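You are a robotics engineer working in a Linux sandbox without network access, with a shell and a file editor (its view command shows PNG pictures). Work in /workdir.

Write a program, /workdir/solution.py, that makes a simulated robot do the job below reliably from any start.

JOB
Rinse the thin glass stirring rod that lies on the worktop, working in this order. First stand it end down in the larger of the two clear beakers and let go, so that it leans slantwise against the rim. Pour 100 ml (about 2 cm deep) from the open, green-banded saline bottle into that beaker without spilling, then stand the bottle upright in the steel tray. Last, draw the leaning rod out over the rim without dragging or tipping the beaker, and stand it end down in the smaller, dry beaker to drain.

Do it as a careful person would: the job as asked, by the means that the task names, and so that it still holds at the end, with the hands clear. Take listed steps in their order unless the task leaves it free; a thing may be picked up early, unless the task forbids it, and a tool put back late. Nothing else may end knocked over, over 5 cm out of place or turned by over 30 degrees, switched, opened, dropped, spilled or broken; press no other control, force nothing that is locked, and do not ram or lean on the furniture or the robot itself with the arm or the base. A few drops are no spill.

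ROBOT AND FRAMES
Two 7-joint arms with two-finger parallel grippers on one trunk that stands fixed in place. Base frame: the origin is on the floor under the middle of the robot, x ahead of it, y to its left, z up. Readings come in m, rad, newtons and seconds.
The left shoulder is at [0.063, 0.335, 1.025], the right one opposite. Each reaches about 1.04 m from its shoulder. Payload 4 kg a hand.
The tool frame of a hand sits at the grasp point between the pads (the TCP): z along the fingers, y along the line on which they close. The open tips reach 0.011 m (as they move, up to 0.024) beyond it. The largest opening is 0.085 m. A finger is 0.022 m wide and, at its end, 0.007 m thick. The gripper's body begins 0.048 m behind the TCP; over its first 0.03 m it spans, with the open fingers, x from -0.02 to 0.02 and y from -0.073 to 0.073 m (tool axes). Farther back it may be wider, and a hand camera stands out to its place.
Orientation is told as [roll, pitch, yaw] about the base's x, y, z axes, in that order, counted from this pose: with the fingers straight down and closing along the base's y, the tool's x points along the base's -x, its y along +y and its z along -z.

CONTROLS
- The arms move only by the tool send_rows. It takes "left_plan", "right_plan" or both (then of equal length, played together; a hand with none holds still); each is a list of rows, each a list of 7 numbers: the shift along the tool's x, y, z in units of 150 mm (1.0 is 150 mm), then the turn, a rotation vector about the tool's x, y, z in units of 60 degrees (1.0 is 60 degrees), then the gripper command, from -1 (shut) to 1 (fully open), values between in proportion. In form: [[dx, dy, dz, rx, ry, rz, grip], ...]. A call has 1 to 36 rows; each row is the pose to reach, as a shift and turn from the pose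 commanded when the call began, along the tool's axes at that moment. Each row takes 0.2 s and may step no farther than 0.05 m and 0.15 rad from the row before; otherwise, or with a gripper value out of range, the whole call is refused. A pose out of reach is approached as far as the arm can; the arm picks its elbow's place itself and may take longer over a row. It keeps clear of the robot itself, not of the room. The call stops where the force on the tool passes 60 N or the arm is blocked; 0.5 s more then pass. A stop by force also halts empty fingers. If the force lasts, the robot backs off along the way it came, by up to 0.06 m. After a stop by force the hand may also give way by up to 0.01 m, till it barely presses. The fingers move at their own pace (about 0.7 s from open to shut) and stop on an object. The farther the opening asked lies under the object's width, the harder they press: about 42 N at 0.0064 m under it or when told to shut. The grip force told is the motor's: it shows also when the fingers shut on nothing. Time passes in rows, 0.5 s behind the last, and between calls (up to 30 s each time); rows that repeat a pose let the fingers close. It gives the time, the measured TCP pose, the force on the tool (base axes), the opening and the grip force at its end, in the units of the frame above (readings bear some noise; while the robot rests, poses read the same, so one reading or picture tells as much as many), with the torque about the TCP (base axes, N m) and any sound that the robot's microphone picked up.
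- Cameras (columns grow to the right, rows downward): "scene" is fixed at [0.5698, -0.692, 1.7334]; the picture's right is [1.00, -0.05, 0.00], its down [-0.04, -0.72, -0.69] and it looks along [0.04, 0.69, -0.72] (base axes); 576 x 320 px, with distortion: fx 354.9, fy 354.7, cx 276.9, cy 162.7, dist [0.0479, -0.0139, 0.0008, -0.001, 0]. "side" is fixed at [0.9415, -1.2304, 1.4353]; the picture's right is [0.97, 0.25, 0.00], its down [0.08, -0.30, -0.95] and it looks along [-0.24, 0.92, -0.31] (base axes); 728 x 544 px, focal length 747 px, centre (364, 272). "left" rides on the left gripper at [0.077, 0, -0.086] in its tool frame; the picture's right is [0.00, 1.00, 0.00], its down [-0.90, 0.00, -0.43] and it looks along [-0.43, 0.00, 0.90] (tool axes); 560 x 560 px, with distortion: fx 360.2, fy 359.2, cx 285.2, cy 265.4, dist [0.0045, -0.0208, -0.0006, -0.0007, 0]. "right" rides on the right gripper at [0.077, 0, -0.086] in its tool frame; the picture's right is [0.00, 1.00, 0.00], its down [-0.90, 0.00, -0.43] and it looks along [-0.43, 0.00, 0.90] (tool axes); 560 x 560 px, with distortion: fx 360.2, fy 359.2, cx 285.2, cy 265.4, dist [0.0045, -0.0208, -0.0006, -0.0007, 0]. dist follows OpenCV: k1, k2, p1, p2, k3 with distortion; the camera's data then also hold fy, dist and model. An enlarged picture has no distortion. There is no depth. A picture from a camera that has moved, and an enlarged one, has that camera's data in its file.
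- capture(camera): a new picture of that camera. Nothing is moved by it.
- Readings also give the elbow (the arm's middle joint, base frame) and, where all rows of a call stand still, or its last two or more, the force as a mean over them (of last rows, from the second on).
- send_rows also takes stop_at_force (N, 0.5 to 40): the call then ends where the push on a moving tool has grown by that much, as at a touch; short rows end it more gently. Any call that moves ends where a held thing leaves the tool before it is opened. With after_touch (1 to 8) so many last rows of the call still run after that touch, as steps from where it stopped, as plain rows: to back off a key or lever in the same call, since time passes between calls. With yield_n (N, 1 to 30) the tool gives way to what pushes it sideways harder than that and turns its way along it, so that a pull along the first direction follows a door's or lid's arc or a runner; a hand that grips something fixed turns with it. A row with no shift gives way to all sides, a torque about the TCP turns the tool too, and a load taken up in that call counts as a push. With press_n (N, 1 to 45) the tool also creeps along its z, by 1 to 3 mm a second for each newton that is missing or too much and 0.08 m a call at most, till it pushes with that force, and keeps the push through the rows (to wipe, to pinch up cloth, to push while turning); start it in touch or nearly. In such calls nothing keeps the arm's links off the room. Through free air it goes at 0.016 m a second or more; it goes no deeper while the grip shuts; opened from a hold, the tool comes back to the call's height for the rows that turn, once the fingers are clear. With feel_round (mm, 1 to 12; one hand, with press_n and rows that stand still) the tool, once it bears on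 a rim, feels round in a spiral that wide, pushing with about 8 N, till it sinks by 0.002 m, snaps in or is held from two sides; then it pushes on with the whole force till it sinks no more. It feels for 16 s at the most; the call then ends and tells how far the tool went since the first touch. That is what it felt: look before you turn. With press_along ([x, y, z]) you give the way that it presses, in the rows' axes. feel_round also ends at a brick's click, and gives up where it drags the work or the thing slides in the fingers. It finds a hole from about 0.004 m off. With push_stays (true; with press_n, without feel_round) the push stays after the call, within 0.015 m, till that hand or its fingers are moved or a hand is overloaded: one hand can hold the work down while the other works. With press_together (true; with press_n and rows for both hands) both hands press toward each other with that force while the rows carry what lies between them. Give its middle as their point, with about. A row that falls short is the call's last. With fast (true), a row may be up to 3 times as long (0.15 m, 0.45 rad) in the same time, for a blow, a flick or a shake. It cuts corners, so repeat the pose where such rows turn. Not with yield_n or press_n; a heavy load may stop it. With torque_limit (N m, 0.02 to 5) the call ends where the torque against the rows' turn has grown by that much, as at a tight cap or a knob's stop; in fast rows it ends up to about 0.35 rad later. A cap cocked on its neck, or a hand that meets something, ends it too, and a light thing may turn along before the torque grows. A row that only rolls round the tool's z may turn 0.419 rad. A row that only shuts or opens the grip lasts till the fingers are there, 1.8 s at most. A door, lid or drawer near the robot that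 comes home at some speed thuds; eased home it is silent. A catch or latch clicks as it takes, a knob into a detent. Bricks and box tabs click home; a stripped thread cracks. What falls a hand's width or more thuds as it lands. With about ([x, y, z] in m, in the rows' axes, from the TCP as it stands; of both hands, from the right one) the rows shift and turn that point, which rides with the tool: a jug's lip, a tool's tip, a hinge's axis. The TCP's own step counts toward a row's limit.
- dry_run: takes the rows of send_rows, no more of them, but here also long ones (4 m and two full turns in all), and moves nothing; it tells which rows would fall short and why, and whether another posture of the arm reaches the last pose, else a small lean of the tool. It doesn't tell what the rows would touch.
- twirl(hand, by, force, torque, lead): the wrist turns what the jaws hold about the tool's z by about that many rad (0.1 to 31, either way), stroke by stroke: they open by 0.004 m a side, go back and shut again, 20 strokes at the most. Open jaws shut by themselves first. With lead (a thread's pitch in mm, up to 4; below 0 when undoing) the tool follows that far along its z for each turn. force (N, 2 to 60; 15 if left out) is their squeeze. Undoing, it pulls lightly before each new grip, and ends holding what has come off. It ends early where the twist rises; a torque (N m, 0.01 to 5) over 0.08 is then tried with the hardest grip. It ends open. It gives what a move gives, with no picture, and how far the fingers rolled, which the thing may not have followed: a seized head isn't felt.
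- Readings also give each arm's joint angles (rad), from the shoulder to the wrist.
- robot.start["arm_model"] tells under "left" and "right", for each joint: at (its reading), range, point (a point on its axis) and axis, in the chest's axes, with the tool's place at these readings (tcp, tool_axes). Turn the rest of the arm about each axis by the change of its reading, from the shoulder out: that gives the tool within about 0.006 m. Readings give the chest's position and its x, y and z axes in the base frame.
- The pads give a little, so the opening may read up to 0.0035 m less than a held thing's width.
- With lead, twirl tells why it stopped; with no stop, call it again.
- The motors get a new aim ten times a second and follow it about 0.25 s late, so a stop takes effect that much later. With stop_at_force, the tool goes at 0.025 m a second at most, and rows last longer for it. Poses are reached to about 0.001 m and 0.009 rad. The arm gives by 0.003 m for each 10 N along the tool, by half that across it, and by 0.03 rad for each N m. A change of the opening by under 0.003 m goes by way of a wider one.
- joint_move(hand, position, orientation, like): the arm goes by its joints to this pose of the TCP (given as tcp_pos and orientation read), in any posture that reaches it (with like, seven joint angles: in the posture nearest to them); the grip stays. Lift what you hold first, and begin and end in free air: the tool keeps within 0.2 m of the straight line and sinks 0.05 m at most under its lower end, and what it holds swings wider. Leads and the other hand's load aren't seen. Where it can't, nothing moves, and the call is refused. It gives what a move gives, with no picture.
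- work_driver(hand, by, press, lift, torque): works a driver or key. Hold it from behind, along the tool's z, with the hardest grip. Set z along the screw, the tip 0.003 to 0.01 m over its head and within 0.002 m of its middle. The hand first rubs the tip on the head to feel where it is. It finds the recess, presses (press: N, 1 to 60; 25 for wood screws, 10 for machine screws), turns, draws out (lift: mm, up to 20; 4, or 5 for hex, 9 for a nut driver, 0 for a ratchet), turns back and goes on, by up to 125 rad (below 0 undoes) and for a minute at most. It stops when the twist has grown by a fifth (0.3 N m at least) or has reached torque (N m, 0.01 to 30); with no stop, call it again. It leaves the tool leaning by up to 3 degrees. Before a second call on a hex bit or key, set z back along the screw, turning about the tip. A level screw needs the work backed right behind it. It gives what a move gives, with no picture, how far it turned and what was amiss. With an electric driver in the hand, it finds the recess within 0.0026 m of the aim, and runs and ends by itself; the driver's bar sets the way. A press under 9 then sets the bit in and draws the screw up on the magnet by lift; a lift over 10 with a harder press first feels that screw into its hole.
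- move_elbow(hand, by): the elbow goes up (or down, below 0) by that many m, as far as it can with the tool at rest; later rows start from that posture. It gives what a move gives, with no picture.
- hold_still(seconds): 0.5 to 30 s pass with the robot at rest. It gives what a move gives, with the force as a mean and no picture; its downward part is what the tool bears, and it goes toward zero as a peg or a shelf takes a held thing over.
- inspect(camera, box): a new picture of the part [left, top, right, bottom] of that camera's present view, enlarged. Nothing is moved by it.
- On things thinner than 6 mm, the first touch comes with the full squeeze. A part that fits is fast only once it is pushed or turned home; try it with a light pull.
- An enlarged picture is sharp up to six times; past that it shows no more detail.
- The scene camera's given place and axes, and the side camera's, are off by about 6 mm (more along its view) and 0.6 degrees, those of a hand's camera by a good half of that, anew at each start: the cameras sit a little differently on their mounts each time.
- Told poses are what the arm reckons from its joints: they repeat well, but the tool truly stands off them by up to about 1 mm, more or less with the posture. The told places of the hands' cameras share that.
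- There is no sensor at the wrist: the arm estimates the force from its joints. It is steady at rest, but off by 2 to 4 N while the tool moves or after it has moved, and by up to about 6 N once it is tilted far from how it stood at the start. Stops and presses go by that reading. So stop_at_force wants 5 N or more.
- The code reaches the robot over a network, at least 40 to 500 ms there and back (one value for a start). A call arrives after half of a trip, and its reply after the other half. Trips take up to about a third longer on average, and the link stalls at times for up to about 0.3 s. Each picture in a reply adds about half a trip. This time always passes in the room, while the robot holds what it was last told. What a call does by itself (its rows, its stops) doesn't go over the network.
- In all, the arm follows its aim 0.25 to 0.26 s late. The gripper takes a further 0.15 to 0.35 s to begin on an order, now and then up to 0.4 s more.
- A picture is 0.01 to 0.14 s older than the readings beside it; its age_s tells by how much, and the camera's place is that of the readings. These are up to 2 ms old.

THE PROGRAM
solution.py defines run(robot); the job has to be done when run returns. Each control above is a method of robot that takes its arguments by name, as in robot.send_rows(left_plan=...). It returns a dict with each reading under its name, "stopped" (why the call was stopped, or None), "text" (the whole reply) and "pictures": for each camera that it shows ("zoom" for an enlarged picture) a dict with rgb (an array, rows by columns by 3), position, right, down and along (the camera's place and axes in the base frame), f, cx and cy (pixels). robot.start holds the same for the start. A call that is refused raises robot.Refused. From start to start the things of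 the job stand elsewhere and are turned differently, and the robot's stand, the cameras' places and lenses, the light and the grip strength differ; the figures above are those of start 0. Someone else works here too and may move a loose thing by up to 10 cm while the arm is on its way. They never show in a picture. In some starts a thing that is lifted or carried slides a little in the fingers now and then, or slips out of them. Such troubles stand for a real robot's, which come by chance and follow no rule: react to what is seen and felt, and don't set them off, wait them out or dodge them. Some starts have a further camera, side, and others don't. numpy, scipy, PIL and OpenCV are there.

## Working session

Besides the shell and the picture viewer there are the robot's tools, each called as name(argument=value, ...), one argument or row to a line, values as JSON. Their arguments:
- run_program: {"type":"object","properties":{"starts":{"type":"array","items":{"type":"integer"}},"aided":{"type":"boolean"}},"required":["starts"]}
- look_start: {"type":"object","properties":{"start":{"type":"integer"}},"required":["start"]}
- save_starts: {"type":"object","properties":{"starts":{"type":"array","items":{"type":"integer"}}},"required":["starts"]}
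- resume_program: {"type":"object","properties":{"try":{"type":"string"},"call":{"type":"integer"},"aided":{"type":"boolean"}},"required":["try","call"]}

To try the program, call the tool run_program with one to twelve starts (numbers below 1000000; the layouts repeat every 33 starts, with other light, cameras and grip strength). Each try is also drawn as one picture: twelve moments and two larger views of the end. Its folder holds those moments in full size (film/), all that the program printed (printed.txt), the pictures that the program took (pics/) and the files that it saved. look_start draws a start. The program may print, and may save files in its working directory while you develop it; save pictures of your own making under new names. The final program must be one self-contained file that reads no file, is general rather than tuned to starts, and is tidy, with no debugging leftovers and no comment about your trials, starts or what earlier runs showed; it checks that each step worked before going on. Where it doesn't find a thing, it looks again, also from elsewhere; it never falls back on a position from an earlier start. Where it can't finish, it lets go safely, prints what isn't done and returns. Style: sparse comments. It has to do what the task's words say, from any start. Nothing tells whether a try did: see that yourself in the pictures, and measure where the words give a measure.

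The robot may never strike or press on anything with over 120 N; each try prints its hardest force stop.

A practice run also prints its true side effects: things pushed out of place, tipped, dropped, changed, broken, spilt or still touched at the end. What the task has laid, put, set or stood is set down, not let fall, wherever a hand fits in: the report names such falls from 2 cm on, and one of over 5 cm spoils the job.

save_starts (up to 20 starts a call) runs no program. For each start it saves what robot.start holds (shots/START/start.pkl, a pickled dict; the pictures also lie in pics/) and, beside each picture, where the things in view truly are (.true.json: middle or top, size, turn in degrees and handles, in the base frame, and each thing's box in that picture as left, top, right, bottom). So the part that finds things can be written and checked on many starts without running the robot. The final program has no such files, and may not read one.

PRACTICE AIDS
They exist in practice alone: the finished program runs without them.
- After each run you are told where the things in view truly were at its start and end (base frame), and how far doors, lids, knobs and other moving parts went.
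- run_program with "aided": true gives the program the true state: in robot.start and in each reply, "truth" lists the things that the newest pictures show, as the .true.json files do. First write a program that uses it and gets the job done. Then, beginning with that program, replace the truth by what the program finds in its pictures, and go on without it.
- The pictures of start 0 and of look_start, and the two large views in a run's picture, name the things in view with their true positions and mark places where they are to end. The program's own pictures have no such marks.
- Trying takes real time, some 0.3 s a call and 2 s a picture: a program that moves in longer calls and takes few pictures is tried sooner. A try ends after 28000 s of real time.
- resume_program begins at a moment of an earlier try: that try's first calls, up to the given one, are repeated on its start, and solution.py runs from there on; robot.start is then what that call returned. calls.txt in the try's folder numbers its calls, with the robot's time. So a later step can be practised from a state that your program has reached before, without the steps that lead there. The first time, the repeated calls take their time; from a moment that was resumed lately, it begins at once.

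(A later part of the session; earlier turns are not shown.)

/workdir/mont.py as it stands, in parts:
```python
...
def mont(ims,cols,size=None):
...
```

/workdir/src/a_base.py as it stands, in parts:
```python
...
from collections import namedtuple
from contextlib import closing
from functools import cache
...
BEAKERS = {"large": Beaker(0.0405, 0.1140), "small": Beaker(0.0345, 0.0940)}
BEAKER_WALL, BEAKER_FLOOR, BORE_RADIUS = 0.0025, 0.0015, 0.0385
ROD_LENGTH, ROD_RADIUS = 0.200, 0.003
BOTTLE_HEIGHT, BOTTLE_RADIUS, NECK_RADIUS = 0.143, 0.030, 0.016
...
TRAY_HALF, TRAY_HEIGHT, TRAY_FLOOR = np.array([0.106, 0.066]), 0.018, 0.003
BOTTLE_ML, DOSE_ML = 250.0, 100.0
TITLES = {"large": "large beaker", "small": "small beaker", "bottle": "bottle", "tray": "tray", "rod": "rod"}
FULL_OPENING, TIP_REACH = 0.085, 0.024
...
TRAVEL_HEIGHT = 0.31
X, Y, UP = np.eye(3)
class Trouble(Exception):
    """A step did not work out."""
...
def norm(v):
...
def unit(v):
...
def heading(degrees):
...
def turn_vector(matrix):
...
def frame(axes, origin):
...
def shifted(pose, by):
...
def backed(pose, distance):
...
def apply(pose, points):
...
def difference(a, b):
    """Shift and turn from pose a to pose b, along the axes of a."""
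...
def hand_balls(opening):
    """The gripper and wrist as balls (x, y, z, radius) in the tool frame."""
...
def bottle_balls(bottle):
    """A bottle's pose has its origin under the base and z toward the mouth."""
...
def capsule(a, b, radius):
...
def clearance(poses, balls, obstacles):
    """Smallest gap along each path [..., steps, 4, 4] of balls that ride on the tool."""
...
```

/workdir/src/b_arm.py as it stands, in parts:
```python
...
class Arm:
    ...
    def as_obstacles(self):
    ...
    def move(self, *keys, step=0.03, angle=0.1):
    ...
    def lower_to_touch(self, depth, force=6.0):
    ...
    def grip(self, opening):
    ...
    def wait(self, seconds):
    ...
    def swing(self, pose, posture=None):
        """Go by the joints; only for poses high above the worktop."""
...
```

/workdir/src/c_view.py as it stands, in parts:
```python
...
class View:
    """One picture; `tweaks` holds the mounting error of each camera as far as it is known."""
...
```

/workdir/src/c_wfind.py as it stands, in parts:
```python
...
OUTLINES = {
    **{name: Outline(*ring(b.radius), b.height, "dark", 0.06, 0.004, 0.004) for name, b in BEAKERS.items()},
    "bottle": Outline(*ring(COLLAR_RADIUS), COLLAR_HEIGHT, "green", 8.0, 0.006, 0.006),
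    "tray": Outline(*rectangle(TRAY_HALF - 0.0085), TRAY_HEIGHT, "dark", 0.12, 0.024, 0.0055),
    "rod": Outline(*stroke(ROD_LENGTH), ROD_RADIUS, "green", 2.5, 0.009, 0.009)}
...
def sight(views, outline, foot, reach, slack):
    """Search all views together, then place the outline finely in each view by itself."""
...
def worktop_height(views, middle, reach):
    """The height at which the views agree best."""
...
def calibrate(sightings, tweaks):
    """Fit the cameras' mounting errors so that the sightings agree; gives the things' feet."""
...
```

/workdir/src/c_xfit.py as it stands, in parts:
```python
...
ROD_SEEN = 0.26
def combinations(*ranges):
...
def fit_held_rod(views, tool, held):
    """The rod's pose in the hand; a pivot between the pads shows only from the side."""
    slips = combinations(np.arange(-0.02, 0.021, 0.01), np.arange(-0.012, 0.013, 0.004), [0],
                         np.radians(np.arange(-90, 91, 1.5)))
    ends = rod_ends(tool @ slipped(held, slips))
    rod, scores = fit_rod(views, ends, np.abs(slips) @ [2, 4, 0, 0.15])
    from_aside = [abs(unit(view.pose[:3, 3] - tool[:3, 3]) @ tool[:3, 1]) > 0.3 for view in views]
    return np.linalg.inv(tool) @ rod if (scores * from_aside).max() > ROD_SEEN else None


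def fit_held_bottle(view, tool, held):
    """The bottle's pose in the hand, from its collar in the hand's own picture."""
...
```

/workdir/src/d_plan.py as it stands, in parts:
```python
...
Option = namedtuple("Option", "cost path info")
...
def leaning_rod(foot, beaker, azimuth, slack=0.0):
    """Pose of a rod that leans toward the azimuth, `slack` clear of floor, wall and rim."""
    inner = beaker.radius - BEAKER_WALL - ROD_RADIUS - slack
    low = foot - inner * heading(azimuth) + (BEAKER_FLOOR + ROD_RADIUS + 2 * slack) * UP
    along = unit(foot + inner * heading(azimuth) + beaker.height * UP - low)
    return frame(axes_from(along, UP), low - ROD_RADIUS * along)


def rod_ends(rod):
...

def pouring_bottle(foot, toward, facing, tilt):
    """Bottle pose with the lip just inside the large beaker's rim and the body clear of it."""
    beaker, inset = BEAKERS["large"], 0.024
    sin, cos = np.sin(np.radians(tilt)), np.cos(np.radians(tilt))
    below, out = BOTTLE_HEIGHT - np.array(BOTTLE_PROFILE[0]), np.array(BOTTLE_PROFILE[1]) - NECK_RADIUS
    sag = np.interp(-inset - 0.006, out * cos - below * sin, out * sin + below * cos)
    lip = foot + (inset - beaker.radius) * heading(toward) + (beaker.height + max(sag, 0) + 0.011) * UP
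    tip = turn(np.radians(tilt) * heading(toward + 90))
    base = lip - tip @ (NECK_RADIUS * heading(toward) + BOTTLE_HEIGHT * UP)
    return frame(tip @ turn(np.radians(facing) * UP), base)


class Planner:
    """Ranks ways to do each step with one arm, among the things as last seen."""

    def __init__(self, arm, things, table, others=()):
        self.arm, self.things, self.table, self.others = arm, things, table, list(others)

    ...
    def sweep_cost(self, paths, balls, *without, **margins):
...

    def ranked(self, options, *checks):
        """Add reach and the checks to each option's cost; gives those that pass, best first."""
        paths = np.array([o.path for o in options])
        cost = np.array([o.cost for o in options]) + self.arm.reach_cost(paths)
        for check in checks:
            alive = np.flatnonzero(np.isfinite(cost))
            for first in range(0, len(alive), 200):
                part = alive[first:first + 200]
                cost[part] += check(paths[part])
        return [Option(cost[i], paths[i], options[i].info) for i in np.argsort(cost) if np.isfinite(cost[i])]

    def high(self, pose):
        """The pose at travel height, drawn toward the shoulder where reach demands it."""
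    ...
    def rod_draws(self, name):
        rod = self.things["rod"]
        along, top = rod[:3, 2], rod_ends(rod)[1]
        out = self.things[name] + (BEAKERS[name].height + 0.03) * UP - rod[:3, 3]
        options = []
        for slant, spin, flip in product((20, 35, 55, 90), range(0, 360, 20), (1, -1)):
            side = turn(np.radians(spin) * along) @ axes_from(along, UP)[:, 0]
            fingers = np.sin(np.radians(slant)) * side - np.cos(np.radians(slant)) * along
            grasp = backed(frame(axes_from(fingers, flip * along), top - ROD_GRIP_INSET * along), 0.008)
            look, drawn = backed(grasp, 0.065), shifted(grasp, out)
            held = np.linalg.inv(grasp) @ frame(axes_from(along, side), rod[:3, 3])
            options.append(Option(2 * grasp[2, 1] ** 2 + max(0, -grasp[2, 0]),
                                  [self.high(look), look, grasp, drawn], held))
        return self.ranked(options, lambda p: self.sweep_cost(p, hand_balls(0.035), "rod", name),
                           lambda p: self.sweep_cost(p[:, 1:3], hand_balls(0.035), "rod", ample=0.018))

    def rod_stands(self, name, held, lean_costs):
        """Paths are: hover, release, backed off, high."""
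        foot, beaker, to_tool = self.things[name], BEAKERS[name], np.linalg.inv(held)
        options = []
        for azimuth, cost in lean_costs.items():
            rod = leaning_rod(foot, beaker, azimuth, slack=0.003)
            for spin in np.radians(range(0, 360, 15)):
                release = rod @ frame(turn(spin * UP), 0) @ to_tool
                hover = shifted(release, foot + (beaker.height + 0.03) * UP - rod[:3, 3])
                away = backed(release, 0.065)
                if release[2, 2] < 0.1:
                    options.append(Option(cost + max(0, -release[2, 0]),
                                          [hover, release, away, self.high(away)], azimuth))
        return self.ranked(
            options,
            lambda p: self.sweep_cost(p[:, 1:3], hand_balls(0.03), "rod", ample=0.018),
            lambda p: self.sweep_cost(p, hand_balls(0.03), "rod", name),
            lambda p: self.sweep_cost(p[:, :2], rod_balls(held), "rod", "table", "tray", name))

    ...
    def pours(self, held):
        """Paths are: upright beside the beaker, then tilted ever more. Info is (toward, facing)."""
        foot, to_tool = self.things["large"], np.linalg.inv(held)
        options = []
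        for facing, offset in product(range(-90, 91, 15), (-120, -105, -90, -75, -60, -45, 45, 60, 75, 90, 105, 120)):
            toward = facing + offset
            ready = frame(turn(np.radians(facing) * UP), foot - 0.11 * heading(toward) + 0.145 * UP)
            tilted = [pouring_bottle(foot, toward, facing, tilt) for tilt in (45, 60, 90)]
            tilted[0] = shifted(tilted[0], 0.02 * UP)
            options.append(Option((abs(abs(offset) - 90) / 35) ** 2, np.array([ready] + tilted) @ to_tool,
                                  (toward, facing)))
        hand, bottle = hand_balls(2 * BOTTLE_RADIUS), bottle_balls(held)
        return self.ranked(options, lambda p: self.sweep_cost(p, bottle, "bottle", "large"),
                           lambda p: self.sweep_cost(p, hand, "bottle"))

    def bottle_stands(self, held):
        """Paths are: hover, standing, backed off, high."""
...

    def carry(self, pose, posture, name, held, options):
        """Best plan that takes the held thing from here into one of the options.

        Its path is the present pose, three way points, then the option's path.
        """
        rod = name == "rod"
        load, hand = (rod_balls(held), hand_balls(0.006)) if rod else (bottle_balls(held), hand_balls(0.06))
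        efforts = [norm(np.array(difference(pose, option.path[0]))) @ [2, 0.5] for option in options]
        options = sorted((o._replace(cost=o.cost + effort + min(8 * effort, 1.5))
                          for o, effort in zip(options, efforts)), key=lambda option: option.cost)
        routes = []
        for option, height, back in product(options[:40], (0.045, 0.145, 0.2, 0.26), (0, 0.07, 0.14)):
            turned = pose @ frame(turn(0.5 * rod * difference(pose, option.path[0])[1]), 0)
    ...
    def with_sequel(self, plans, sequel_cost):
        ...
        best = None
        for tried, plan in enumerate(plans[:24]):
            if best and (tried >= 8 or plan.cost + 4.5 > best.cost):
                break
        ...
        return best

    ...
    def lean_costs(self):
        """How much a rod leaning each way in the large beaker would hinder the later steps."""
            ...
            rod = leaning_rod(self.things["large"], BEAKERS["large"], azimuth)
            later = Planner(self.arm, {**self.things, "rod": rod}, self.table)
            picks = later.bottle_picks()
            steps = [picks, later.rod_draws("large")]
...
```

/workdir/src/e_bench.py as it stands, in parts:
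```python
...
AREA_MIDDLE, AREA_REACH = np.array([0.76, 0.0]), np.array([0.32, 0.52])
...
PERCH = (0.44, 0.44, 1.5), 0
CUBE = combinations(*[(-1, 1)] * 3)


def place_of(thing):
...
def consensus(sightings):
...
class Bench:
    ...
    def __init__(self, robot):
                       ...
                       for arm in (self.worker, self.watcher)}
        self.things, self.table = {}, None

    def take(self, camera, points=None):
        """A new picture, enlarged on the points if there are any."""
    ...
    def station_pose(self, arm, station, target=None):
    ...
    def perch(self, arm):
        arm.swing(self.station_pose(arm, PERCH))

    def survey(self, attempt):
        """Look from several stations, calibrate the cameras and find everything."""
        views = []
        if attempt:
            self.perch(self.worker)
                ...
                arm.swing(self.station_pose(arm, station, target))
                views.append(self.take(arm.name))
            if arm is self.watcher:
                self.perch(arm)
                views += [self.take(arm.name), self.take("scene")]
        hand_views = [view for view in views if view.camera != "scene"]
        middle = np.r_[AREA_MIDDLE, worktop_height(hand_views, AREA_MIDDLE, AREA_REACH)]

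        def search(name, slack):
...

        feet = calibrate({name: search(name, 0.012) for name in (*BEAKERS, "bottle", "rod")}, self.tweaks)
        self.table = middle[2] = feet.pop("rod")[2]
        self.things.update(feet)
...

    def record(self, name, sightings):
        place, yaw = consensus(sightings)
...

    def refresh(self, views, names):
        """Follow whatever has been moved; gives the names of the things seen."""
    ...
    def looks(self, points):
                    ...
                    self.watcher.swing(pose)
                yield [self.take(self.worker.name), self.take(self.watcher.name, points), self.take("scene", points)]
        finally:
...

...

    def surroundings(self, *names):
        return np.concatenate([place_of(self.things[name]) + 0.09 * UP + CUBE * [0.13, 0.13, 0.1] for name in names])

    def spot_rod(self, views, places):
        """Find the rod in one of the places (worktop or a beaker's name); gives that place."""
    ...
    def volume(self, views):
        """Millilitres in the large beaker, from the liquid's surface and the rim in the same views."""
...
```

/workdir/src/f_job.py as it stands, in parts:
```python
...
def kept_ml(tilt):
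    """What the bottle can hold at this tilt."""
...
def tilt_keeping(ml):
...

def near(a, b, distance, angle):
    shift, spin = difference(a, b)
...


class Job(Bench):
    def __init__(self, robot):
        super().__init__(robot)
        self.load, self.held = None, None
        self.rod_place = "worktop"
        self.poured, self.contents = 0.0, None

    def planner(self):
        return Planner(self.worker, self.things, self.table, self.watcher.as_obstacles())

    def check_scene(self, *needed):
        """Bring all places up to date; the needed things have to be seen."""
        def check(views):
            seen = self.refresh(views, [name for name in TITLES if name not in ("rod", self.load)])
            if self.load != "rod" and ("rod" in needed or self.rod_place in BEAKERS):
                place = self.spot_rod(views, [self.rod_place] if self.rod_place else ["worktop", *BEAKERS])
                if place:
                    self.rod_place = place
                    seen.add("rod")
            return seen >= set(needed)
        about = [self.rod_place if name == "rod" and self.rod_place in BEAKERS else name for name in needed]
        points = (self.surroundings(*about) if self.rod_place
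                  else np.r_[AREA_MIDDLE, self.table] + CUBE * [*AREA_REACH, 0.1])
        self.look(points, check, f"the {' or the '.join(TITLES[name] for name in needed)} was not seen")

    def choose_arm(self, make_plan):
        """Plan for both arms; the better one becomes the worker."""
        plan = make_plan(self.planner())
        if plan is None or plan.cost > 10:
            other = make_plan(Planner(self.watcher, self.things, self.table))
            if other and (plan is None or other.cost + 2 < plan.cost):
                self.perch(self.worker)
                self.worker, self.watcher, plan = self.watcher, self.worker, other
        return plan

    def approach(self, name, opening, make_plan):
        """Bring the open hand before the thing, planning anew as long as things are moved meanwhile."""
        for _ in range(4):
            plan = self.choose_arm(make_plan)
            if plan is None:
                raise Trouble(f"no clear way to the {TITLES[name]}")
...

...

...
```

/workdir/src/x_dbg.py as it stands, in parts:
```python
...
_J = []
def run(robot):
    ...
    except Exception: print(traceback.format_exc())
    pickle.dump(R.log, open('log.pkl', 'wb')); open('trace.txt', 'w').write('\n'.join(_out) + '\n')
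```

View /workdir/v/a.png

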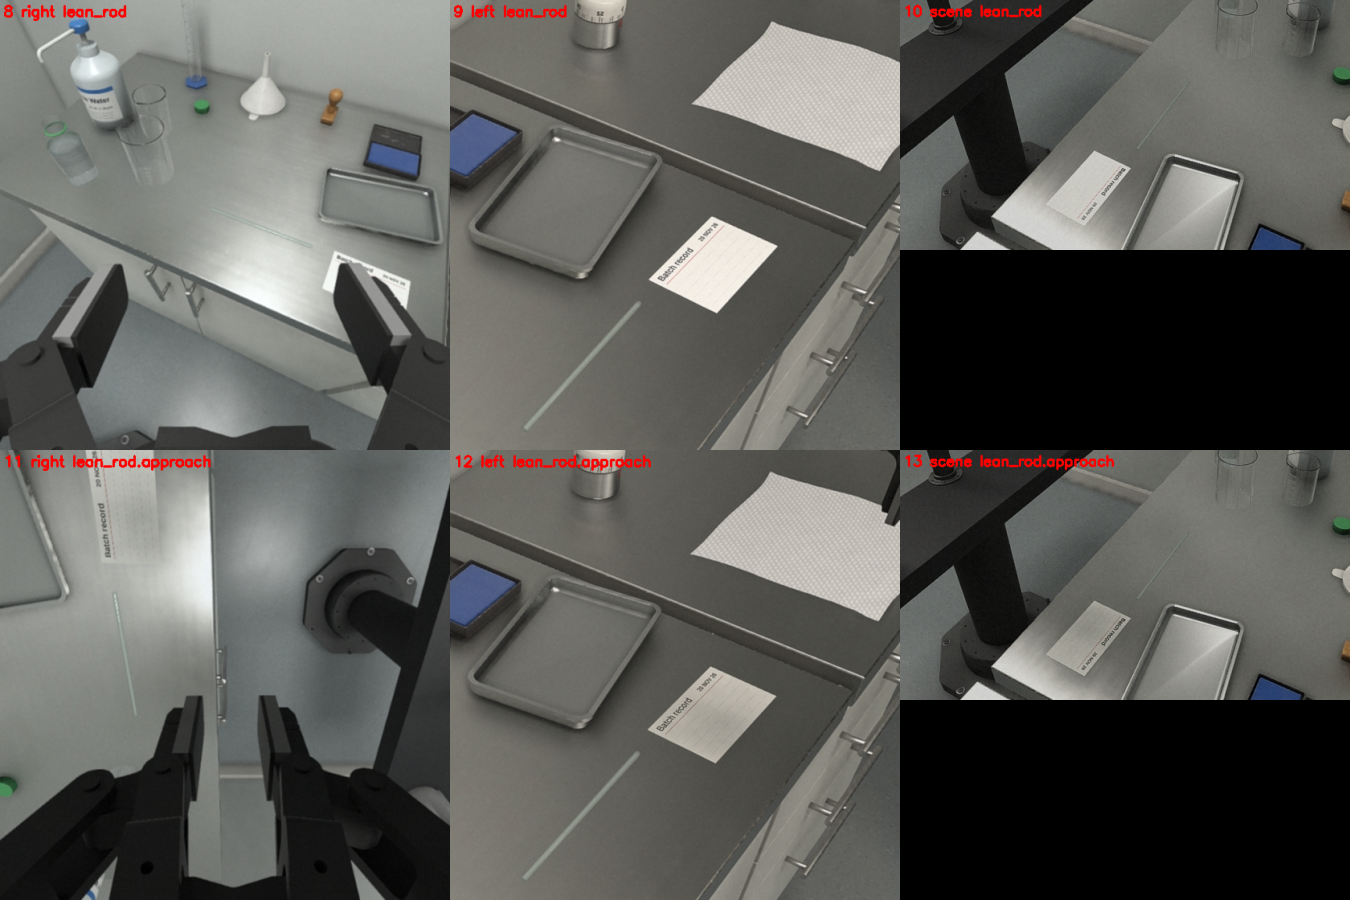

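View /workdir/v/b.png

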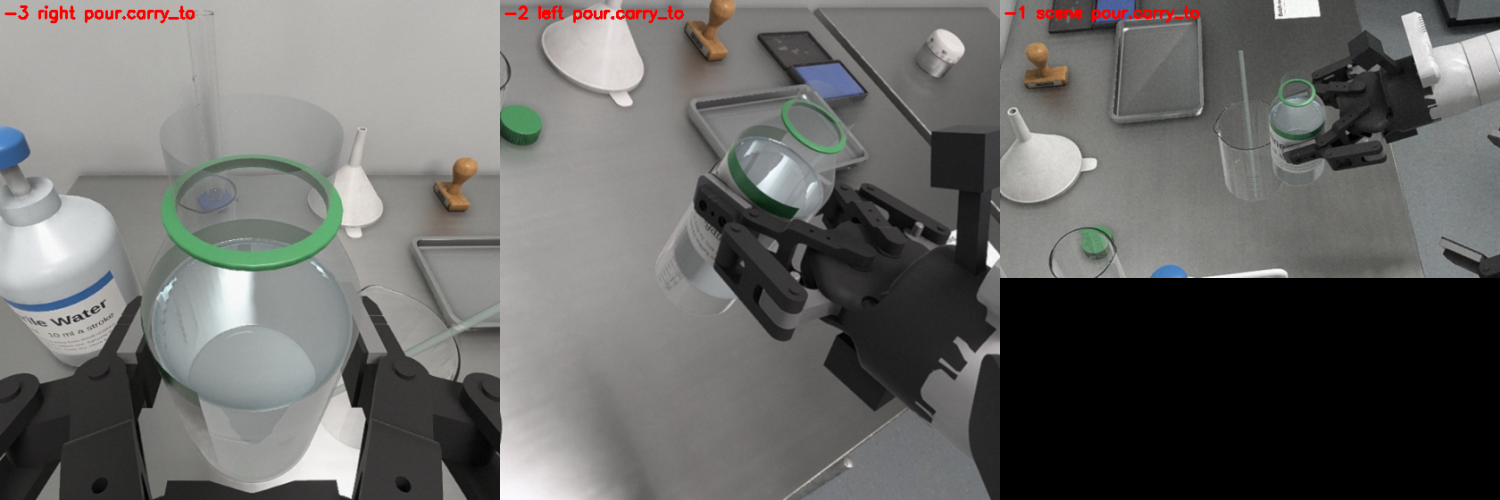

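```bash
cd /workdir && cat > tr.sh <<'EOF'
#!/bin/sh
grep -v -e ' sight ' -e ' pic ' -e 'TRUTH spare.*None None' -e 'joint_move left.*1.39' -e ' survey \[' $1/trace.txt | sed 's/send_rows //; s/TRUTH //; s/glass stirring //; s/; the commanded.*//; s/array//g; s/  */ /g' | cut -c1-${2:-170}
EOF
chmod +x tr.sh; ./tr.sh runs/009_start69 | grep -v 'spare steel' | sed -n '/drain_rod.approach/,$p' | head -90
```

```text
133 t252 joint_move right drain_rod.approach [0.8048, -0.0202, 1.1795] w 0.0852 F [-0.3, -1.1, 0.9] 
134 t253 right drain_rod.approach [0.8053, -0.0206, 1.179] w 0.0348 F [0.3, -0.4, 2.7] 
 fit_rod [0.325 0.332 0.528] mid [ 0.851 -0.009 0.957] dir [-0.013 0.519 0.854] 0.5s
139 t258 right drain_rod.approach [0.805, -0.0204, 1.0476] w 0.0348 F [0.2, -1.2, 1.3] 
 fit_rod [0.332 0.321 0.529] mid [ 0.851 -0.009 0.956] dir [-0.017 0.523 0.852] 0.5s
144 t263 right drain_rod [0.8455, 0.0235, 1.0214] w 0.0348 F [-0.5, 0.1, 1.3] 
145 t265 right drain_rod [0.8454, 0.0232, 1.021] w 0.0056 F [0.1, -1.8, 0.5] 
146 t268 right drain_rod.take_up [0.8429, 0.0587, 1.162] w 0.0056 F [0.0, -0.7, 0.7] 
 rod [0.847 0.025 1.101] yaw 52.0 tilt 149 [1.014, 1.189] in tool [ 0.069 0.028 -0.029]
 carry 7.2 140 z [0.645 0.764 0.005] 0.1s
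151 t274 right drain_rod.carry_to [0.8548, 0.2117, 1.1401] w 0.0056 F [-0.2, -1.1, 1.5] 
 rod [0.887 0.192 1.082] yaw 54.0 tilt 148 [0.995, 1.168] in tool [ 0.001 -0.063 0.149]
 fit_rod [0.359 0.177 0.571] mid [0.888 0.194 1.08 ] dir [-0.401 0.34 0.851] 0.9s
 fit_held_rod [-0.173 -0. 0.007 0.027 -0. 0.008] -> (([-0.17 , -0. , 0.006, 0.03 , -0. , 0.008]), ([-0.07 , -0. , 0.007])) 0.9s
 carry 5.4 260 z [ 0.995 -0.043 0.093] 0.2s
160 t284 right drain_rod.carry_to [0.9069, 0.0713, 1.1376] w 0.0056 F [1.0, -0.1, 0.6] 
 rod [0.919 0.107 1.08 ] yaw 2.0 tilt 148 [0.993, 1.167] in tool [-0.112 0.068 -0.039]
 fit_rod [0.371 0.574 0.321] mid [0.92 0.107 1.079] dir [-0.106 -0.511 0.853] 1.0s
 fit_held_rod [-0.17 -0. 0.006 0.03 -0. 0.008] -> (([-0.17 , 0. , 0.007, 0.03 , -0. , 0.006]), ([-0.07 , -0. , 0.006])) 1.0s
 carry 6.9 140 z [ 0.636 0.771 -0.009] 0.1s
169 t294 right drain_rod.carry_to [0.8579, 0.2116, 1.1387] w 0.0056 F [0.0, -0.8, 1.1] 
 rod [0.889 0.192 1.08 ] yaw 55.0 tilt 148 [0.993, 1.167] in tool [-0.109 -0.074 -0.028]
 fit_rod [0.355 0.181 0.567] mid [0.89 0.194 1.08 ] dir [-0.396 0.342 0.852] 0.8s
 fit_held_rod [-0.17 0. 0.007 0.03 -0. 0.006] -> (([-0.169, -0.001, 0.007, 0.031, -0. , 0.008]), ([-0.069, -0. , 0.007])) 0.8s
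 carry 5.1 260 z [ 0.995 -0.031 0.095] 0.1s
178 t303 right drain_rod.carry_to [0.9075, 0.0718, 1.1354] w 0.0056 F [1.9, 0.0, 2.9] 
 rod [0.92 0.107 1.077] yaw 3.0 tilt 148 [0.991, 1.164] in tool [-0.112 0.065 -0.041]
 rod [0.919 0.108 1.078] yaw 3.0 tilt 148 [0.992, 1.165] in tool [-0.069 -0.001 0.005]
 fit_rod [0.349 0.548 0.328] mid [0.921 0.108 1.077] dir [-0.099 -0.517 0.85 ] 1.0s
 fit_held_rod [-0.169 -0.001 0.007 0.031 -0. 0.008] -> (([-0.17 , -0. , 0.006, 0.03 , -0.001, 0.006]), ([-0.07 , -0. , 0.006])) 1.0s
 carry 6.8 140 z [ 0.627 0.779 -0.013] 0.1s
187 t313 right drain_rod.carry_to [0.8579, 0.2118, 1.1379] w 0.0056 F [0.9, 0.3, 2.5] 
 rod [0.889 0.193 1.079] yaw 56.0 tilt 148 [0.992, 1.166] in tool [-0.109 -0.075 -0.027]
 fit_rod [0.364 0.181 0.555] mid [0.89 0.195 1.078] dir [-0.4 0.338 0.852] 1.1s
 fit_held_rod [-0.17 -0. 0.006 0.03 -0.001 0.006] -> (([-0.169, -0.001, 0.007, 0.031, -0.001, 0.008]), ([-0.069, -0.001, 0.007])) 1.1s
PRINT Could not stand the rod in the small beaker: the small beaker does not stay in place
196 t320 hold_still right recover [0.858, 0.2118, 1.1375] w 0.0056 F [0.8, -1.2, 1.9] 
 carry 5.4 140 z [0.687 0.725 0.04 ] 0.2s
201 t324 right drain_rod.carry_to [0.857, 0.2118, 1.1374] w 0.0056 F [-0.1, -1.3, 1.6] 
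 fit_rod [0.37 0.188 0.586] mid [0.89 0.194 1.079] dir [-0.4 0.353 0.846] 1.0s
 fit_held_rod [-0.169 -0.001 0.007 0.031 -0.001 0.008] -> (([-0.169, -0. , 0.006, 0.031, -0.001, 0.009]), ([-0.069, -0. , 0.007])) 1.0s
 rod [0.889 0.191 1.079] yaw 51.0 tilt 148 [0.993, 1.166] in tool [-0.07 0.001 0.005]
 record MOVED large [ 0.85 -0.029 0.869] 0.0s
 carry 4.0 140 z [ 0.574 0.818 -0.04 ] 0.1s
210 t331 right drain_rod.carry_to [0.858, 0.21, 1.1363] w 0.0056 F [0.9, -0.6, 1.5] 
211 t334 right drain_rod [0.8786, 0.1916, 1.0221] w 0.0056 F [-0.4, -0.8, 0.8] 
 rod [0.91 0.173 0.964] yaw 60.0 tilt 148 [0.877, 1.05] in tool [-0.18 -0.035 0.006]
212 t336 right drain_rod.let_go [0.8784, 0.1918, 1.0219] w 0.03 F [0.1, -1.1, 1.6] 
 rod [0.91 0.173 0.96 ] yaw 60.0 tilt 148 [0.873, 1.046] in tool [-0.072 -0.002 0.005]
213 t337 right drain_rod.let_go [0.8407, 0.1396, 1.0245] w 0.03 F [0.4, -1.1, 0.9] 
 fit_rod [0.509 0.02 0.57 ] mid [0.911 0.176 0.957] dir [-0.406 0.353 0.843] 0.5s
218 t342 right drain_rod [0.841, 0.1389, 1.1786] w 0.03 F [0.3, -0.8, 2.0] 
PRINT Done
```

```bash
cd /workdir && for s in 67 68 69; do grep -e liquid -e Poured runs/009_start$s/trace.txt; grep -B6 -e 'TRUTH waste' runs/009_start$s/trace.txt | grep -v -e 'spare' -e sight| tail -3 | cut -c1-150; done; cat > t.py <<'EOF'
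from lib import *
ims=[]
for s in (67,68,69):
    log=pickle.load(open(f'runs/009_start{s}/log.pkl','rb'))
    k=[i for i,e in enumerate(log) if e[0]=='pour'][-2:]
    for i in k:
        im=log[i][2]['rgb'][:,:,::-1]
        if im.shape[1]>im.shape[0]: d=(im.shape[1]-im.shape[0])//2; im=im[:,d:-d]
        ims.append(im.copy())
cv2.imwrite('v/a.png',mont(ims[::2]+ims[1::2],3,560))
EOF
python t.py
```

```text
      liquid_scores left 0.18 at 0.0084 w 0.0032 0.0s
      liquid_scores scene 0.54 at 0.0110 w 0.0052 0.0s
PRINT Poured so far: 51 ml
      liquid_scores left 0.20 at 0.0216 w 0.0022 0.0s
      liquid_scores scene 0.58 at 0.0218 w 0.0052 0.0s
PRINT Poured so far: 102 ml
1 t10 joint_move left survey [0.5453, 0.0214, 1.2679] w 0.0853 F [-0.8, -1.2, -0.3]  
   TRUTH glass stirring rod [ 0.65  -0.13   0.873] yaw 180.0 tilt 90 [0.87, 0.876] in tool [-0.289 -0.029  0.323]
   TRUTH waste beaker [0.663 0.051 0.927] yaw 155.0 tilt 0 [0.87, 0.985] in tool [-0.302  0.152  0.269]
      liquid_scores scene 0.60 at 0.0142 w 0.0038 0.0s
PRINT Poured so far: 66 ml
      liquid_scores scene 0.61 at 0.0212 w 0.0038 0.0s
PRINT Poured so far: 99 ml
1 t10 joint_move left survey [0.5453, 0.0209, 1.2678] w 0.0851 F [2.3, 1.2, -1.1]  
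   TRUTH glass stirring rod [ 0.7   -0.13   0.873] yaw 180.0 tilt 90 [0.87, 0.876] in tool [-0.339 -0.021  0.323]
   TRUTH waste beaker [0.735 0.123 0.927] yaw -68.0 tilt 0 [0.87, 0.985] in tool [-0.374  0.232  0.269]
      liquid_scores left 0.65 at 0.0104 w 0.0042 0.0s
PRINT Poured so far: 48 ml
      liquid_scores left 0.64 at 0.0222 w 0.0038 0.0s
PRINT Poured so far: 103 ml
50 t112 send_rows right lean_rod [0.8344, 0.0174, 1.0343] w 0.006 F [0.2, -0.6, 1.5]  
   TRUTH glass stirring rod [ 0.851 -0.009  0.963] yaw 50.0 tilt 148 [0.876, 1.05] in tool [-0.21  -0.028  0.05 ]
   TRUTH waste beaker [ 0.851 -0.03   0.927] yaw 106.0 tilt 0 [0.87, 0.985] in tool [-0.252 -0.029  0.05 ]
```

View /workdir/v/a.png

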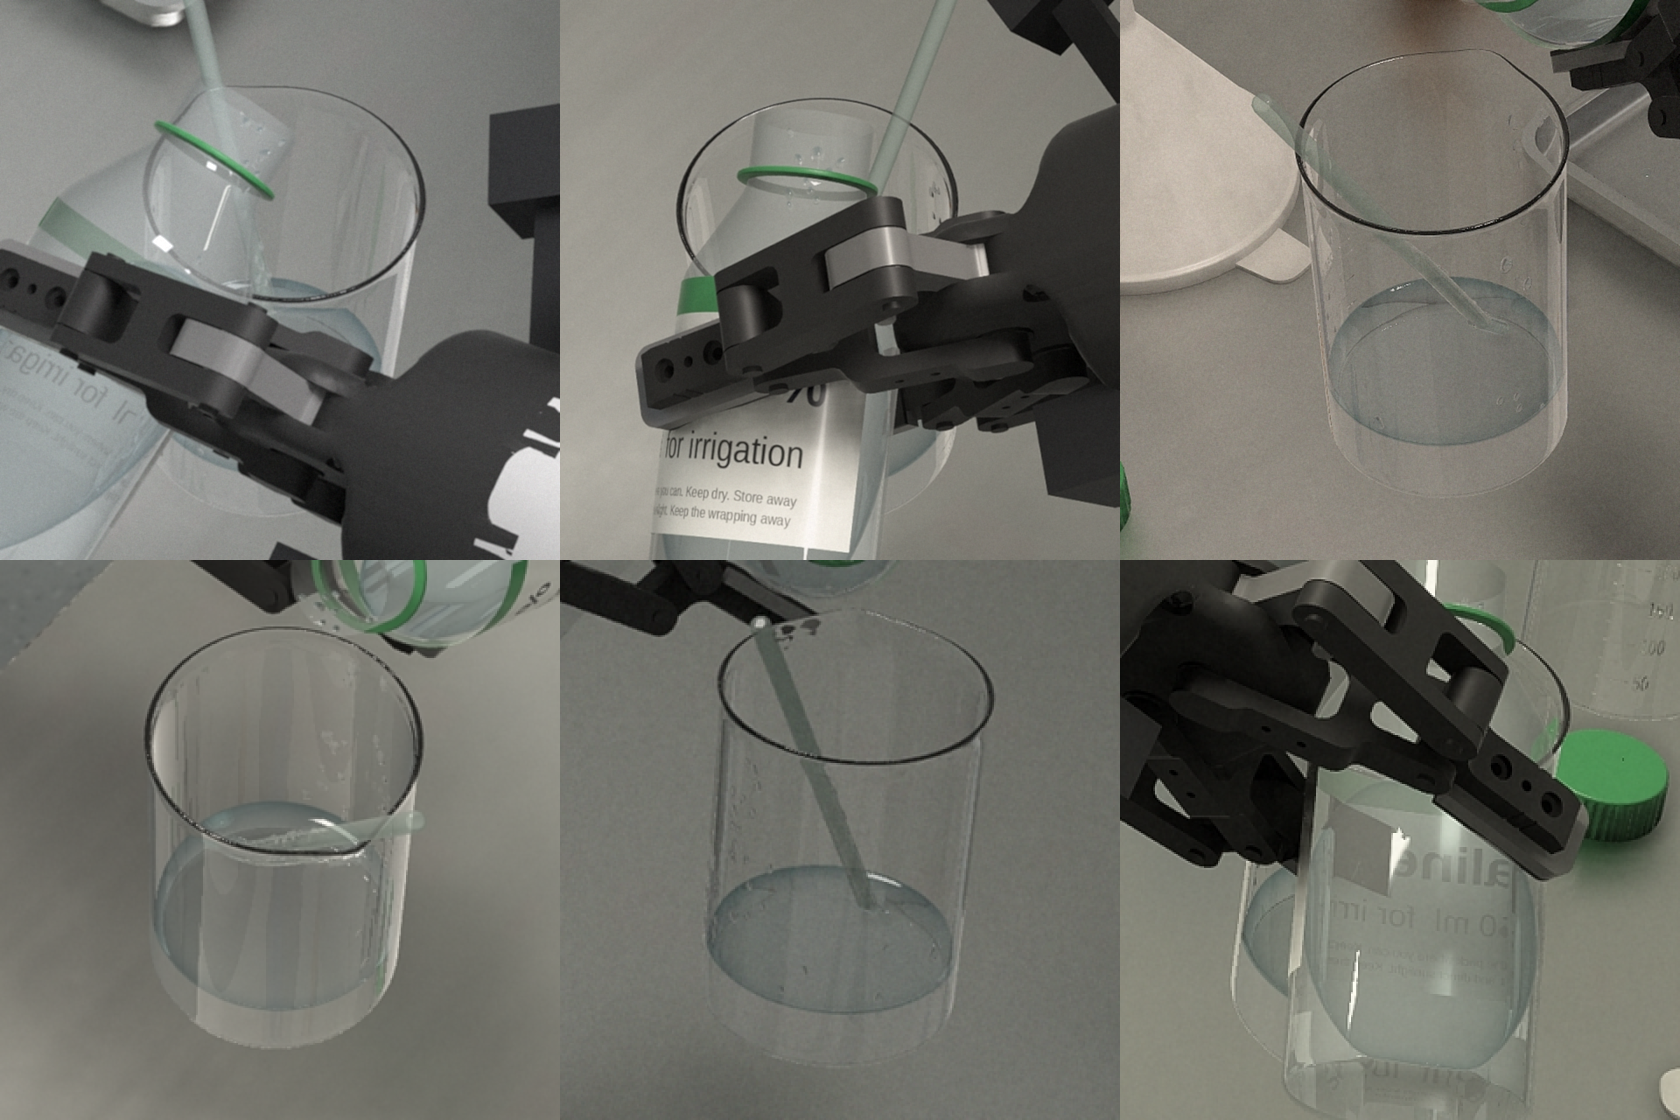

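```bash
cd /workdir && python - <<'EOF'
def sub(f,*pairs):
    s=open(f).read()
    for a,b in zip(pairs[::2],pairs[1::2]):
        assert a in s,(f,a); s=s.replace(a,b)
    open(f,'w').write(s)
sub('src/a_base.py','0.0025, 0.0015, 0.0385','0.0025, 0.003, 0.0385')
sub('src/d_plan.py','o.cost + effort + min(8 * effort, 1.5))\n                          for','o.cost + effort) for','plan.cost + 4.5 >','plan.cost + 3 >','slack=0.003','slack=0.005','2 * slack','slack',
'''    def __init__(self, arm, things, table, others=()):
        self.arm, self.things, self.table, self.others = arm, things, table, list(others)''','''    def __init__(self, arm, things, table, eyes, others=()):
        self.arm, self.things, self.table, self.eyes, self.others = arm, things, table, eyes, list(others)''',
'self.table)\n            picks','self.table, self.eyes)\n            picks',
'hand_balls(0.03)','hand_balls(0.035)',
'''    def ranked(self''','''    def blind_cost(self, paths, balls, spot):
        """Cost of hiding the spot from the cameras that watch."""
        hidden = np.clip([-clearance(paths, balls, [capsule(spot, eye, 0.04)]) / 0.03 for eye in self.eyes], 0, 1)
        return 0.4 * hidden.sum(0) + 3 * hidden.min(0)

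    def ranked(self''',
'''lambda p: self.sweep_cost(p, hand, "bottle"))''','''lambda p: self.sweep_cost(p, hand, "bottle"),
                           lambda p: self.blind_cost(p[:, :3], np.r_[hand, bottle], foot + 0.03 * UP))''',
'''def pouring_bottle(''','''def realignment(rod, ends):
    """The least motion that brings the rod to these ends, given in either order."""
    foot, top = rod_ends(rod)
    ends = ends if (ends[1] - ends[0]) @ (top - foot) > 0 else ends[::-1]
    along = unit(ends[1] - ends[0])
    twist = Rotation.align_vectors(along[None], rod[None, :3, 2])[0].as_matrix()
    return frame(twist, ends[1] - twist @ top)


def pouring_bottle(''')
sub('src/c_xfit.py','''    return np.linalg.inv(tool) @ rod if (scores * from_aside).max() > ROD_SEEN else None''','''    if (scores * from_aside).max() < ROD_SEEN:
        return None
    return realignment(held, rod_ends(np.linalg.inv(tool) @ rod)) @ held''','np.arange(-90, 91, 1.5)','np.arange(-84, 85, 1.5)')
sub('src/e_bench.py','''        arm.swing(self.station_pose(arm, PERCH))''','''        pose = self.station_pose(arm, PERCH)
        if norm(difference(arm.pose, pose)[0]) > 0.01:
            arm.swing(pose)''',
'''                views += [self.take(arm.name), self.take("scene")]
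        hand_views = [view for view in views if view.camera != "scene"]
        middle = np.r_[AREA_MIDDLE, worktop_height(hand_views, AREA_MIDDLE, AREA_REACH)]
''','''                views.append(self.take(arm.name))
        middle = np.r_[AREA_MIDDLE, worktop_height(views, AREA_MIDDLE, AREA_REACH)]
''',
'''        feet = calibrate({name: search(name, 0.012) for name in (*BEAKERS, "bottle", "rod")}, self.tweaks)
''','''        marks = {name: search(name, 0.012) for name in (*BEAKERS, "bottle", "rod")}
        self.add_scene_marks(marks)
        feet = calibrate(marks, self.tweaks)
''',
'''    def record(''','''    def add_scene_marks(self, marks):
        """Add what the scene camera sees; it is trusted later only if it can be calibrated."""
        feet = {name: consensus(sightings)[0] for name, sightings in marks.items()}
        for names, margin in ((list(BEAKERS), 0.07), (["bottle"], 0.08), (["rod"], 0.12)):
            tops = np.array([feet[name] + OUTLINES[name].height * UP for name in names])
            view = self.take("scene", around(tops, [margin, margin, 0.02]))
            for name in names:
                marks[name] += [s for s in sight([view], OUTLINES[name], feet[name], 0.03, 0.002) if s.score > 0.4]
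        count = sum(sightings[-1].view.camera == "scene" for sightings in marks.values())
        self.fixed_cameras = ["scene"] if count >= 2 else []

    def record(''',
'''yield [self.take(self.worker.name), self.take(self.watcher.name, points), self.take("scene", points)]''','''yield [self.take(self.worker.name)] + [self.take(camera, points)
                                                       for camera in [self.watcher.name] + self.fixed_cameras]''',
'''    def surroundings(self, *names):
        return np.concatenate([place_of(self.things[name]) + 0.09 * UP + CUBE * [0.13, 0.13, 0.1] for name in names])

''','',
'''CUBE = combinations(*[(-1, 1)] * 3)
''','''

def around(points, margins):
    return (np.reshape(points, (-1, 1, 3)) + combinations(*[(-1, 1)] * 3) * margins).reshape(-1, 3)
''','self.things, self.table = {}, None','self.things, self.table, self.fixed_cameras = {}, None, []')
EOF
cat > sub.py <<'EOF'
def sub(f,*pairs):
    s=open(f).read()
    for a,b in zip(pairs[::2],pairs[1::2]):
        assert a in s,(f,a); s=s.replace(a,b)
    open(f,'w').write(s)
def between(f,a,b,new):
    s=open(f).read(); i=s.index(a); j=s.index(b,i) if b else len(s)
    open(f,'w').write(s[:i]+new+s[j:])
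EOF
python - <<'EOF'
import sys; sys.path.insert(0,'/workdir')
from sub import *
between('/workdir/src/f_job.py','def near(',None,'''class Job(Bench):
    def __init__(self, robot):
        super().__init__(robot)
        self.load = self.held = self.way_back = None
        self.rod_place = "worktop"
        self.poured, self.steepest = 0.0, None

    def planner(self, arm=None):
        arm = arm or self.worker
        other = self.watcher if arm is self.worker else self.worker
        eyes = [np.multiply(PERCH[0], [1, other.side, 1])] + [self.lenses[c].pose[:3, 3] for c in self.fixed_cameras]
        return Planner(arm, self.things, self.table, eyes, other.as_obstacles() if arm is self.worker else [])

    def check_scene(self, needed):
        """Bring all places up to date; the needed thing has to be seen."""
        def check(views):
            seen = self.refresh(views, [name for name in TITLES if name not in ("rod", self.load)])
            if self.load != "rod" and (needed == "rod" or self.rod_place in BEAKERS):
                place = self.spot_rod(views, [self.rod_place] if self.rod_place else ["worktop", *BEAKERS])
                if place:
                    self.rod_place = place
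                    seen.add("rod")
            return needed in seen

        if needed != "rod":
            points = around(place_of(self.things[needed]) + 0.09 * UP, [0.14, 0.14, 0.09])
        elif self.rod_place:
            points = around(rod_ends(self.things["rod"]), [0.11, 0.11, 0.02])
        else:
            points = around(np.r_[AREA_MIDDLE, self.table], [*AREA_REACH, 0.1])
        self.look(points, check, f"the {TITLES[needed]} was not seen")

    def largest_change(self, before):
        def marks(name, thing):
            return np.sort(rod_ends(thing), 0) if name == "rod" else place_of(thing)
        return max(norm(marks(name, before[name]) - marks(name, self.things[name])).max() for name in TITLES)

    def choose_arm(self, make_plan):
        """Where the worker has no good plan and the watcher has a better one, they swap."""
        plan = make_plan(self.planner())
        if plan is None or plan.cost > 9:
            other = make_plan(self.planner(self.watcher))
            if other and (plan is None or other.cost + 2 < plan.cost):
                self.perch(self.worker)
                self.worker, self.watcher, plan = self.watcher, self.worker, other
        return plan

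    def approach(self, name, opening, make_plan):
        """Bring the open hand before the thing, planning anew if things are moved meanwhile."""
        for _ in range(4):
            plan = self.choose_arm(make_plan)
            if plan is None:
                raise Trouble(f"there is no clear way to the {TITLES[name]}")
            arm, before = self.worker, dict(self.things)
            entry, look = plan.path[:2]
            arm.swing(entry, plan.first)
            arm.opening = opening
            for pose in (entry, look):
                arm.move(pose)
                self.check_scene(name)
                if self.largest_change(before) > 0.015:
                    arm.move(entry)
                    break
            else:
                return plan
        raise Trouble(f"the {TITLES[name]} does not stay in place")

    def gripping(self):
        width = 2 * (ROD_RADIUS if self.load == "rod" else BOTTLE_RADIUS)
        return 0.92 * width - 0.0025 < self.worker.width < width + 0.004

    def check_grip(self):
        if not self.gripping():
            raise Trouble(f"the {TITLES[self.load]} is not in the hand")

    def take_up(self, name, pose, plan):
        """Grip the thing that is at this pose and lift it as planned."""
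        arm = self.worker
        entry, look, grasp, lifted = arm.pose @ np.linalg.inv(plan.path[2]) @ plan.path
        self.load, self.held = name, np.linalg.inv(grasp) @ pose
        self.way_back = Option(0, np.array([lifted, grasp, look, entry]), arm.opening)
        arm.grip(0 if name == "rod" else 2 * BOTTLE_RADIUS - 0.012)
        self.check_grip()
        arm.move(lifted, step=0.012)
        self.check_grip()

    def fetch_rod(self, target, lean_costs):
        source = self.rod_place if self.rod_place in BEAKERS else None
        plan = self.approach("rod", 0.035 if source else 0.024, lambda p: p.fetch_rod(source, target, lean_costs))
        arm = self.worker
        grasp = realignment(plan.path[2] @ plan.info, rod_ends(self.things["rod"])) @ plan.path[2]
        if source:
            arm.move(backed(grasp, 0.05), grasp, step=0.012)
        else:
            arm.move(shifted(grasp, 0.03 * UP), shifted(grasp, 0.006 * UP), step=0.015)
            if arm.lower_to_touch(0.012):
                arm.move(shifted(arm.pose, 0.0015 * UP))
        self.take_up("rod", grasp @ plan.info, plan)

    def fetch_bottle(self, to_pour):
        plan = self.approach("bottle", FULL_OPENING, lambda p: p.fetch_bottle(to_pour))
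        offset = self.things["bottle"] - (plan.path[2] @ plan.info)[:3, 3]
        look, grasp = (shifted(pose, offset) for pose in plan.path[1:3])
        self.worker.move(look, grasp, step=0.015)
        self.take_up("bottle", grasp @ plan.info, plan)
        self.check_load()

    def check_load(self):
        """See how the held thing now sits in the fingers."""
        self.check_grip()
        tool = self.worker.pose
        if self.load == "rod":
            held = self.look(around(rod_ends(tool @ self.held), 0.05),
                             lambda views: fit_held_rod(views, tool, self.held), "the rod was not seen in the hand")
        else:
            held = fit_held_bottle(self.take(self.worker.name), tool, self.held)
            if held is None:
                raise Trouble("the bottle was not seen in the hand")
        self.held = held

    def carry(self, make_options):
        arm, planner = self.worker, self.planner()
        plan = planner.carry(arm.pose, arm.joints, self.load, self.held, make_options(planner))
        if plan is None:
            raise Trouble(f"there is no clear way for the {TITLES[self.load]}")
        arm.move(*plan.path[1:5])
        return plan.path[4:], plan.info

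    def carry_to(self, target, make_options):
        """Carry the load to the start of the best option; gives its path, corrected by a last look."""
        self.check_scene(target)
        for _ in range(4):
            before, held = dict(self.things), self.held
            path, info = self.carry(make_options)
            self.check_load()
            self.check_scene(target)
            slip = held @ np.linalg.inv(self.held)
            if max(self.largest_change(before), norm(slip[:3, 3]), 0.1 * norm(turn_vector(slip[:3, :3]))) < 0.012:
                path = frame(np.eye(3), place_of(self.things[target]) - place_of(before[target])) @ path @ slip
                self.worker.move(path[0], step=0.015)
                return path, info
        raise Trouble(f"the {TITLES[target]} does not stay in place")

    def let_go(self, opening, away):
        self.worker.grip(opening)
        self.load = None
        self.worker.move(away, step=0.015)

    def stand_rod(self, name, lean_costs):
        if self.load != "rod":
            if self.rod_place == name:
                return
            self.fetch_rod(name, lean_costs)
        (_, release, away, high), _ = self.carry_to(name, lambda p: p.rod_stands(name, self.held, lean_costs))
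        self.worker.move(release, step=0.012)
        self.rod_place, self.things["rod"] = name, release @ self.held
        self.let_go(0.035, away)
        self.check_scene("rod")
        self.worker.move(high)

    def lean_rod(self):
        self.stand_rod("large", self.planner().lean_costs())

    def drain_rod(self):
        self.stand_rod("small", {azimuth: 1.5 * max(heading(azimuth)[0], 0) for azimuth in range(0, 360, 20)})

    def enough_poured(self):
        """Read the level, but not through the bottle, whose own liquid would mislead."""
        foot = self.things["large"]

        def check(views):
            if self.load:
                tool, bottle = self.worker.pose[None], bottle_balls(self.held)
                views = [v for v in views if clearance(tool, bottle, [capsule(foot + 0.02 * UP, v.pose[:3, 3], 0.01)]) > 0]
            return self.volume(views) if views else None

        self.poured = self.look(around(foot + 0.06 * UP, [0.045, 0.045, 0.06]), check, "the level was not seen")
        print(f"In the beaker: {self.poured:.0f} ml")
        return self.poured > 0.94 * DOSE_ML

    def pour(self):
        """Pour short of the dose even for a full bottle, then top up by the level seen."""
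        if self.steepest and self.enough_poured():
            return
        if self.load != "bottle":
            self.fetch_bottle(to_pour=True)
        arm = self.worker
        (ready, half, poised, _), direction = self.carry_to("large", lambda p: p.pours(self.held))

        def tilted(tilt):
            return pouring_bottle(self.things["large"], *direction, tilt) @ np.linalg.inv(self.held)

        arm.move(half, poised, angle=0.06)
        try:
            for _ in range(4):
                self.check_load()
                self.steepest = tilt_keeping(kept_ml(self.steepest) + self.poured - DOSE_ML if self.steepest
                                             else BOTTLE_ML - 0.9 * DOSE_ML)
                arm.move(*map(tilted, np.linspace(60, self.steepest, 4)), step=0.005, angle=0.012)
                arm.wait(5)
                arm.move(tilted(60), angle=0.05)
                arm.wait(3)
                if self.enough_poured():
                    return
            raise Trouble("the bottle gives too little")
        finally:
            if self.gripping():
                arm.move(tilted(60), half, ready)

    def in_tray(self):
        local = apply(np.linalg.inv(self.things["tray"]), self.things["bottle"][None])[0]
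        return (np.abs(local[:2]) < TRAY_HALF - BOTTLE_RADIUS).all()

    def park_bottle(self):
        if self.load != "bottle":
            if self.in_tray():
                return
            self.fetch_bottle(to_pour=False)
        arm = self.worker
        (hover, standing, away, high), _ = self.carry_to("tray", lambda p: p.bottle_stands(self.held))
        arm.move(shifted(standing, 0.022 * UP), step=0.01)
        if not arm.lower_to_touch(0.035) or arm.pose[2, 3] > standing[2, 3] + 0.009:
            arm.move(hover, step=0.01)
            raise Trouble("the bottle did not meet the tray's floor")
        self.things["bottle"] = np.r_[(arm.pose @ self.held)[:2, 3], self.table + TRAY_FLOOR]
        self.let_go(FULL_OPENING, away)
        self.check_scene("bottle")
        arm.move(high)
        if not self.in_tray():
            raise Trouble("the bottle stands beside the tray")

    def withdraw(self):
        arm = self.worker
        self.load = None
        arm.grip(min(arm.opening + 0.037, FULL_OPENING))
        if arm.pose[2, 3] < self.table + TRAVEL_HEIGHT - 0.01:
            away = backed(arm.pose, 0.06)
            arm.move(away, self.planner().high(away))

    def recover(self):
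        """After a mishap, clear the view and find again what may have been dropped."""
        arm, lost = self.worker, self.load or "rod"
        arm.wait(1)
        if self.load and self.gripping():
            self.carry(lambda p: p.asides(arm.pose))
            return
        if lost == "bottle":
            self.things["bottle"] = np.r_[arm.pose[:2, 3], self.table]
        else:
            self.rod_place = None
        self.withdraw()
        self.check_scene(lost)

    def put_back(self):
        """Give up: set whatever is held down where it came from, or else straight below."""
        arm = self.worker
        if self.load and self.gripping():
            with suppress(Trouble):
                (_, grasp, look, entry), opening = self.carry(lambda _: [self.way_back])
                arm.move(shifted(grasp, 0.01 * UP), step=0.012)
            arm.lower_to_touch(arm.pose[2, 3] - self.table)
        self.withdraw()


def run(robot):
    job = Job(robot)
    steps = {"find the things": job.survey,
             "lean the rod in the large beaker": job.lean_rod,
             "pour the saline": job.pour,
             "stand the bottle in the tray": job.park_bottle,
             "stand the rod in the small beaker": job.drain_rod}
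    for done, (title, step) in enumerate(steps.items()):
        for attempt in range(5):
            try:
                if attempt and done:
                    job.recover()
                step()
                break
            except Trouble as trouble:
                print(f"Could not {title}: {trouble}")
        else:
            if done:
                with suppress(Trouble):
                    job.put_back()
            print("Not done: " + "; ".join(list(steps)[done:]))
            return
    print("Done")
''')
sub('/workdir/src/a_base.py','import closing','import closing, suppress')
sub('/workdir/src/e_bench.py','def survey(self, attempt):','def survey(self):','''        views = []
        if attempt:''','''        views, attempt = [], self.surveys
        self.surveys += 1
        if attempt:''','self.fixed_cameras = {}, None, []','self.fixed_cameras, self.surveys = {}, None, [], 0')
sub('/workdir/src/d_plan.py','''    def carry(self''','''    def asides(self, pose):
        """Places toward the arm's own side, out of the cameras' way."""
        places = [self.things["large"][1] + self.arm.side * distance for distance in (0.25, 0.18, 0.1)]
        return [Option(2 * k, [shifted(pose, [-back, y - pose[1, 3], 0])], None)
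                for k, y in enumerate(places) for back in (0, 0.08)]

    def carry(self''')
sub('/workdir/src/x_dbg.py',"    pickle.dump(","""    try:
        if 'side' in robot.start['pictures']:
            J = _J[0]; J.tweaks['side'] = np.zeros(6); J.lenses['side'] = View('side', robot.start['pictures']['side'], J.tweaks); J.take('side', around(J.things['large'] + .05 * UP, [.05, .05, .07]))
    except Exception: print(traceback.format_exc())
    pickle.dump(""")
EOF
./build.sh dbg
```

```text
1470 solution.py
```

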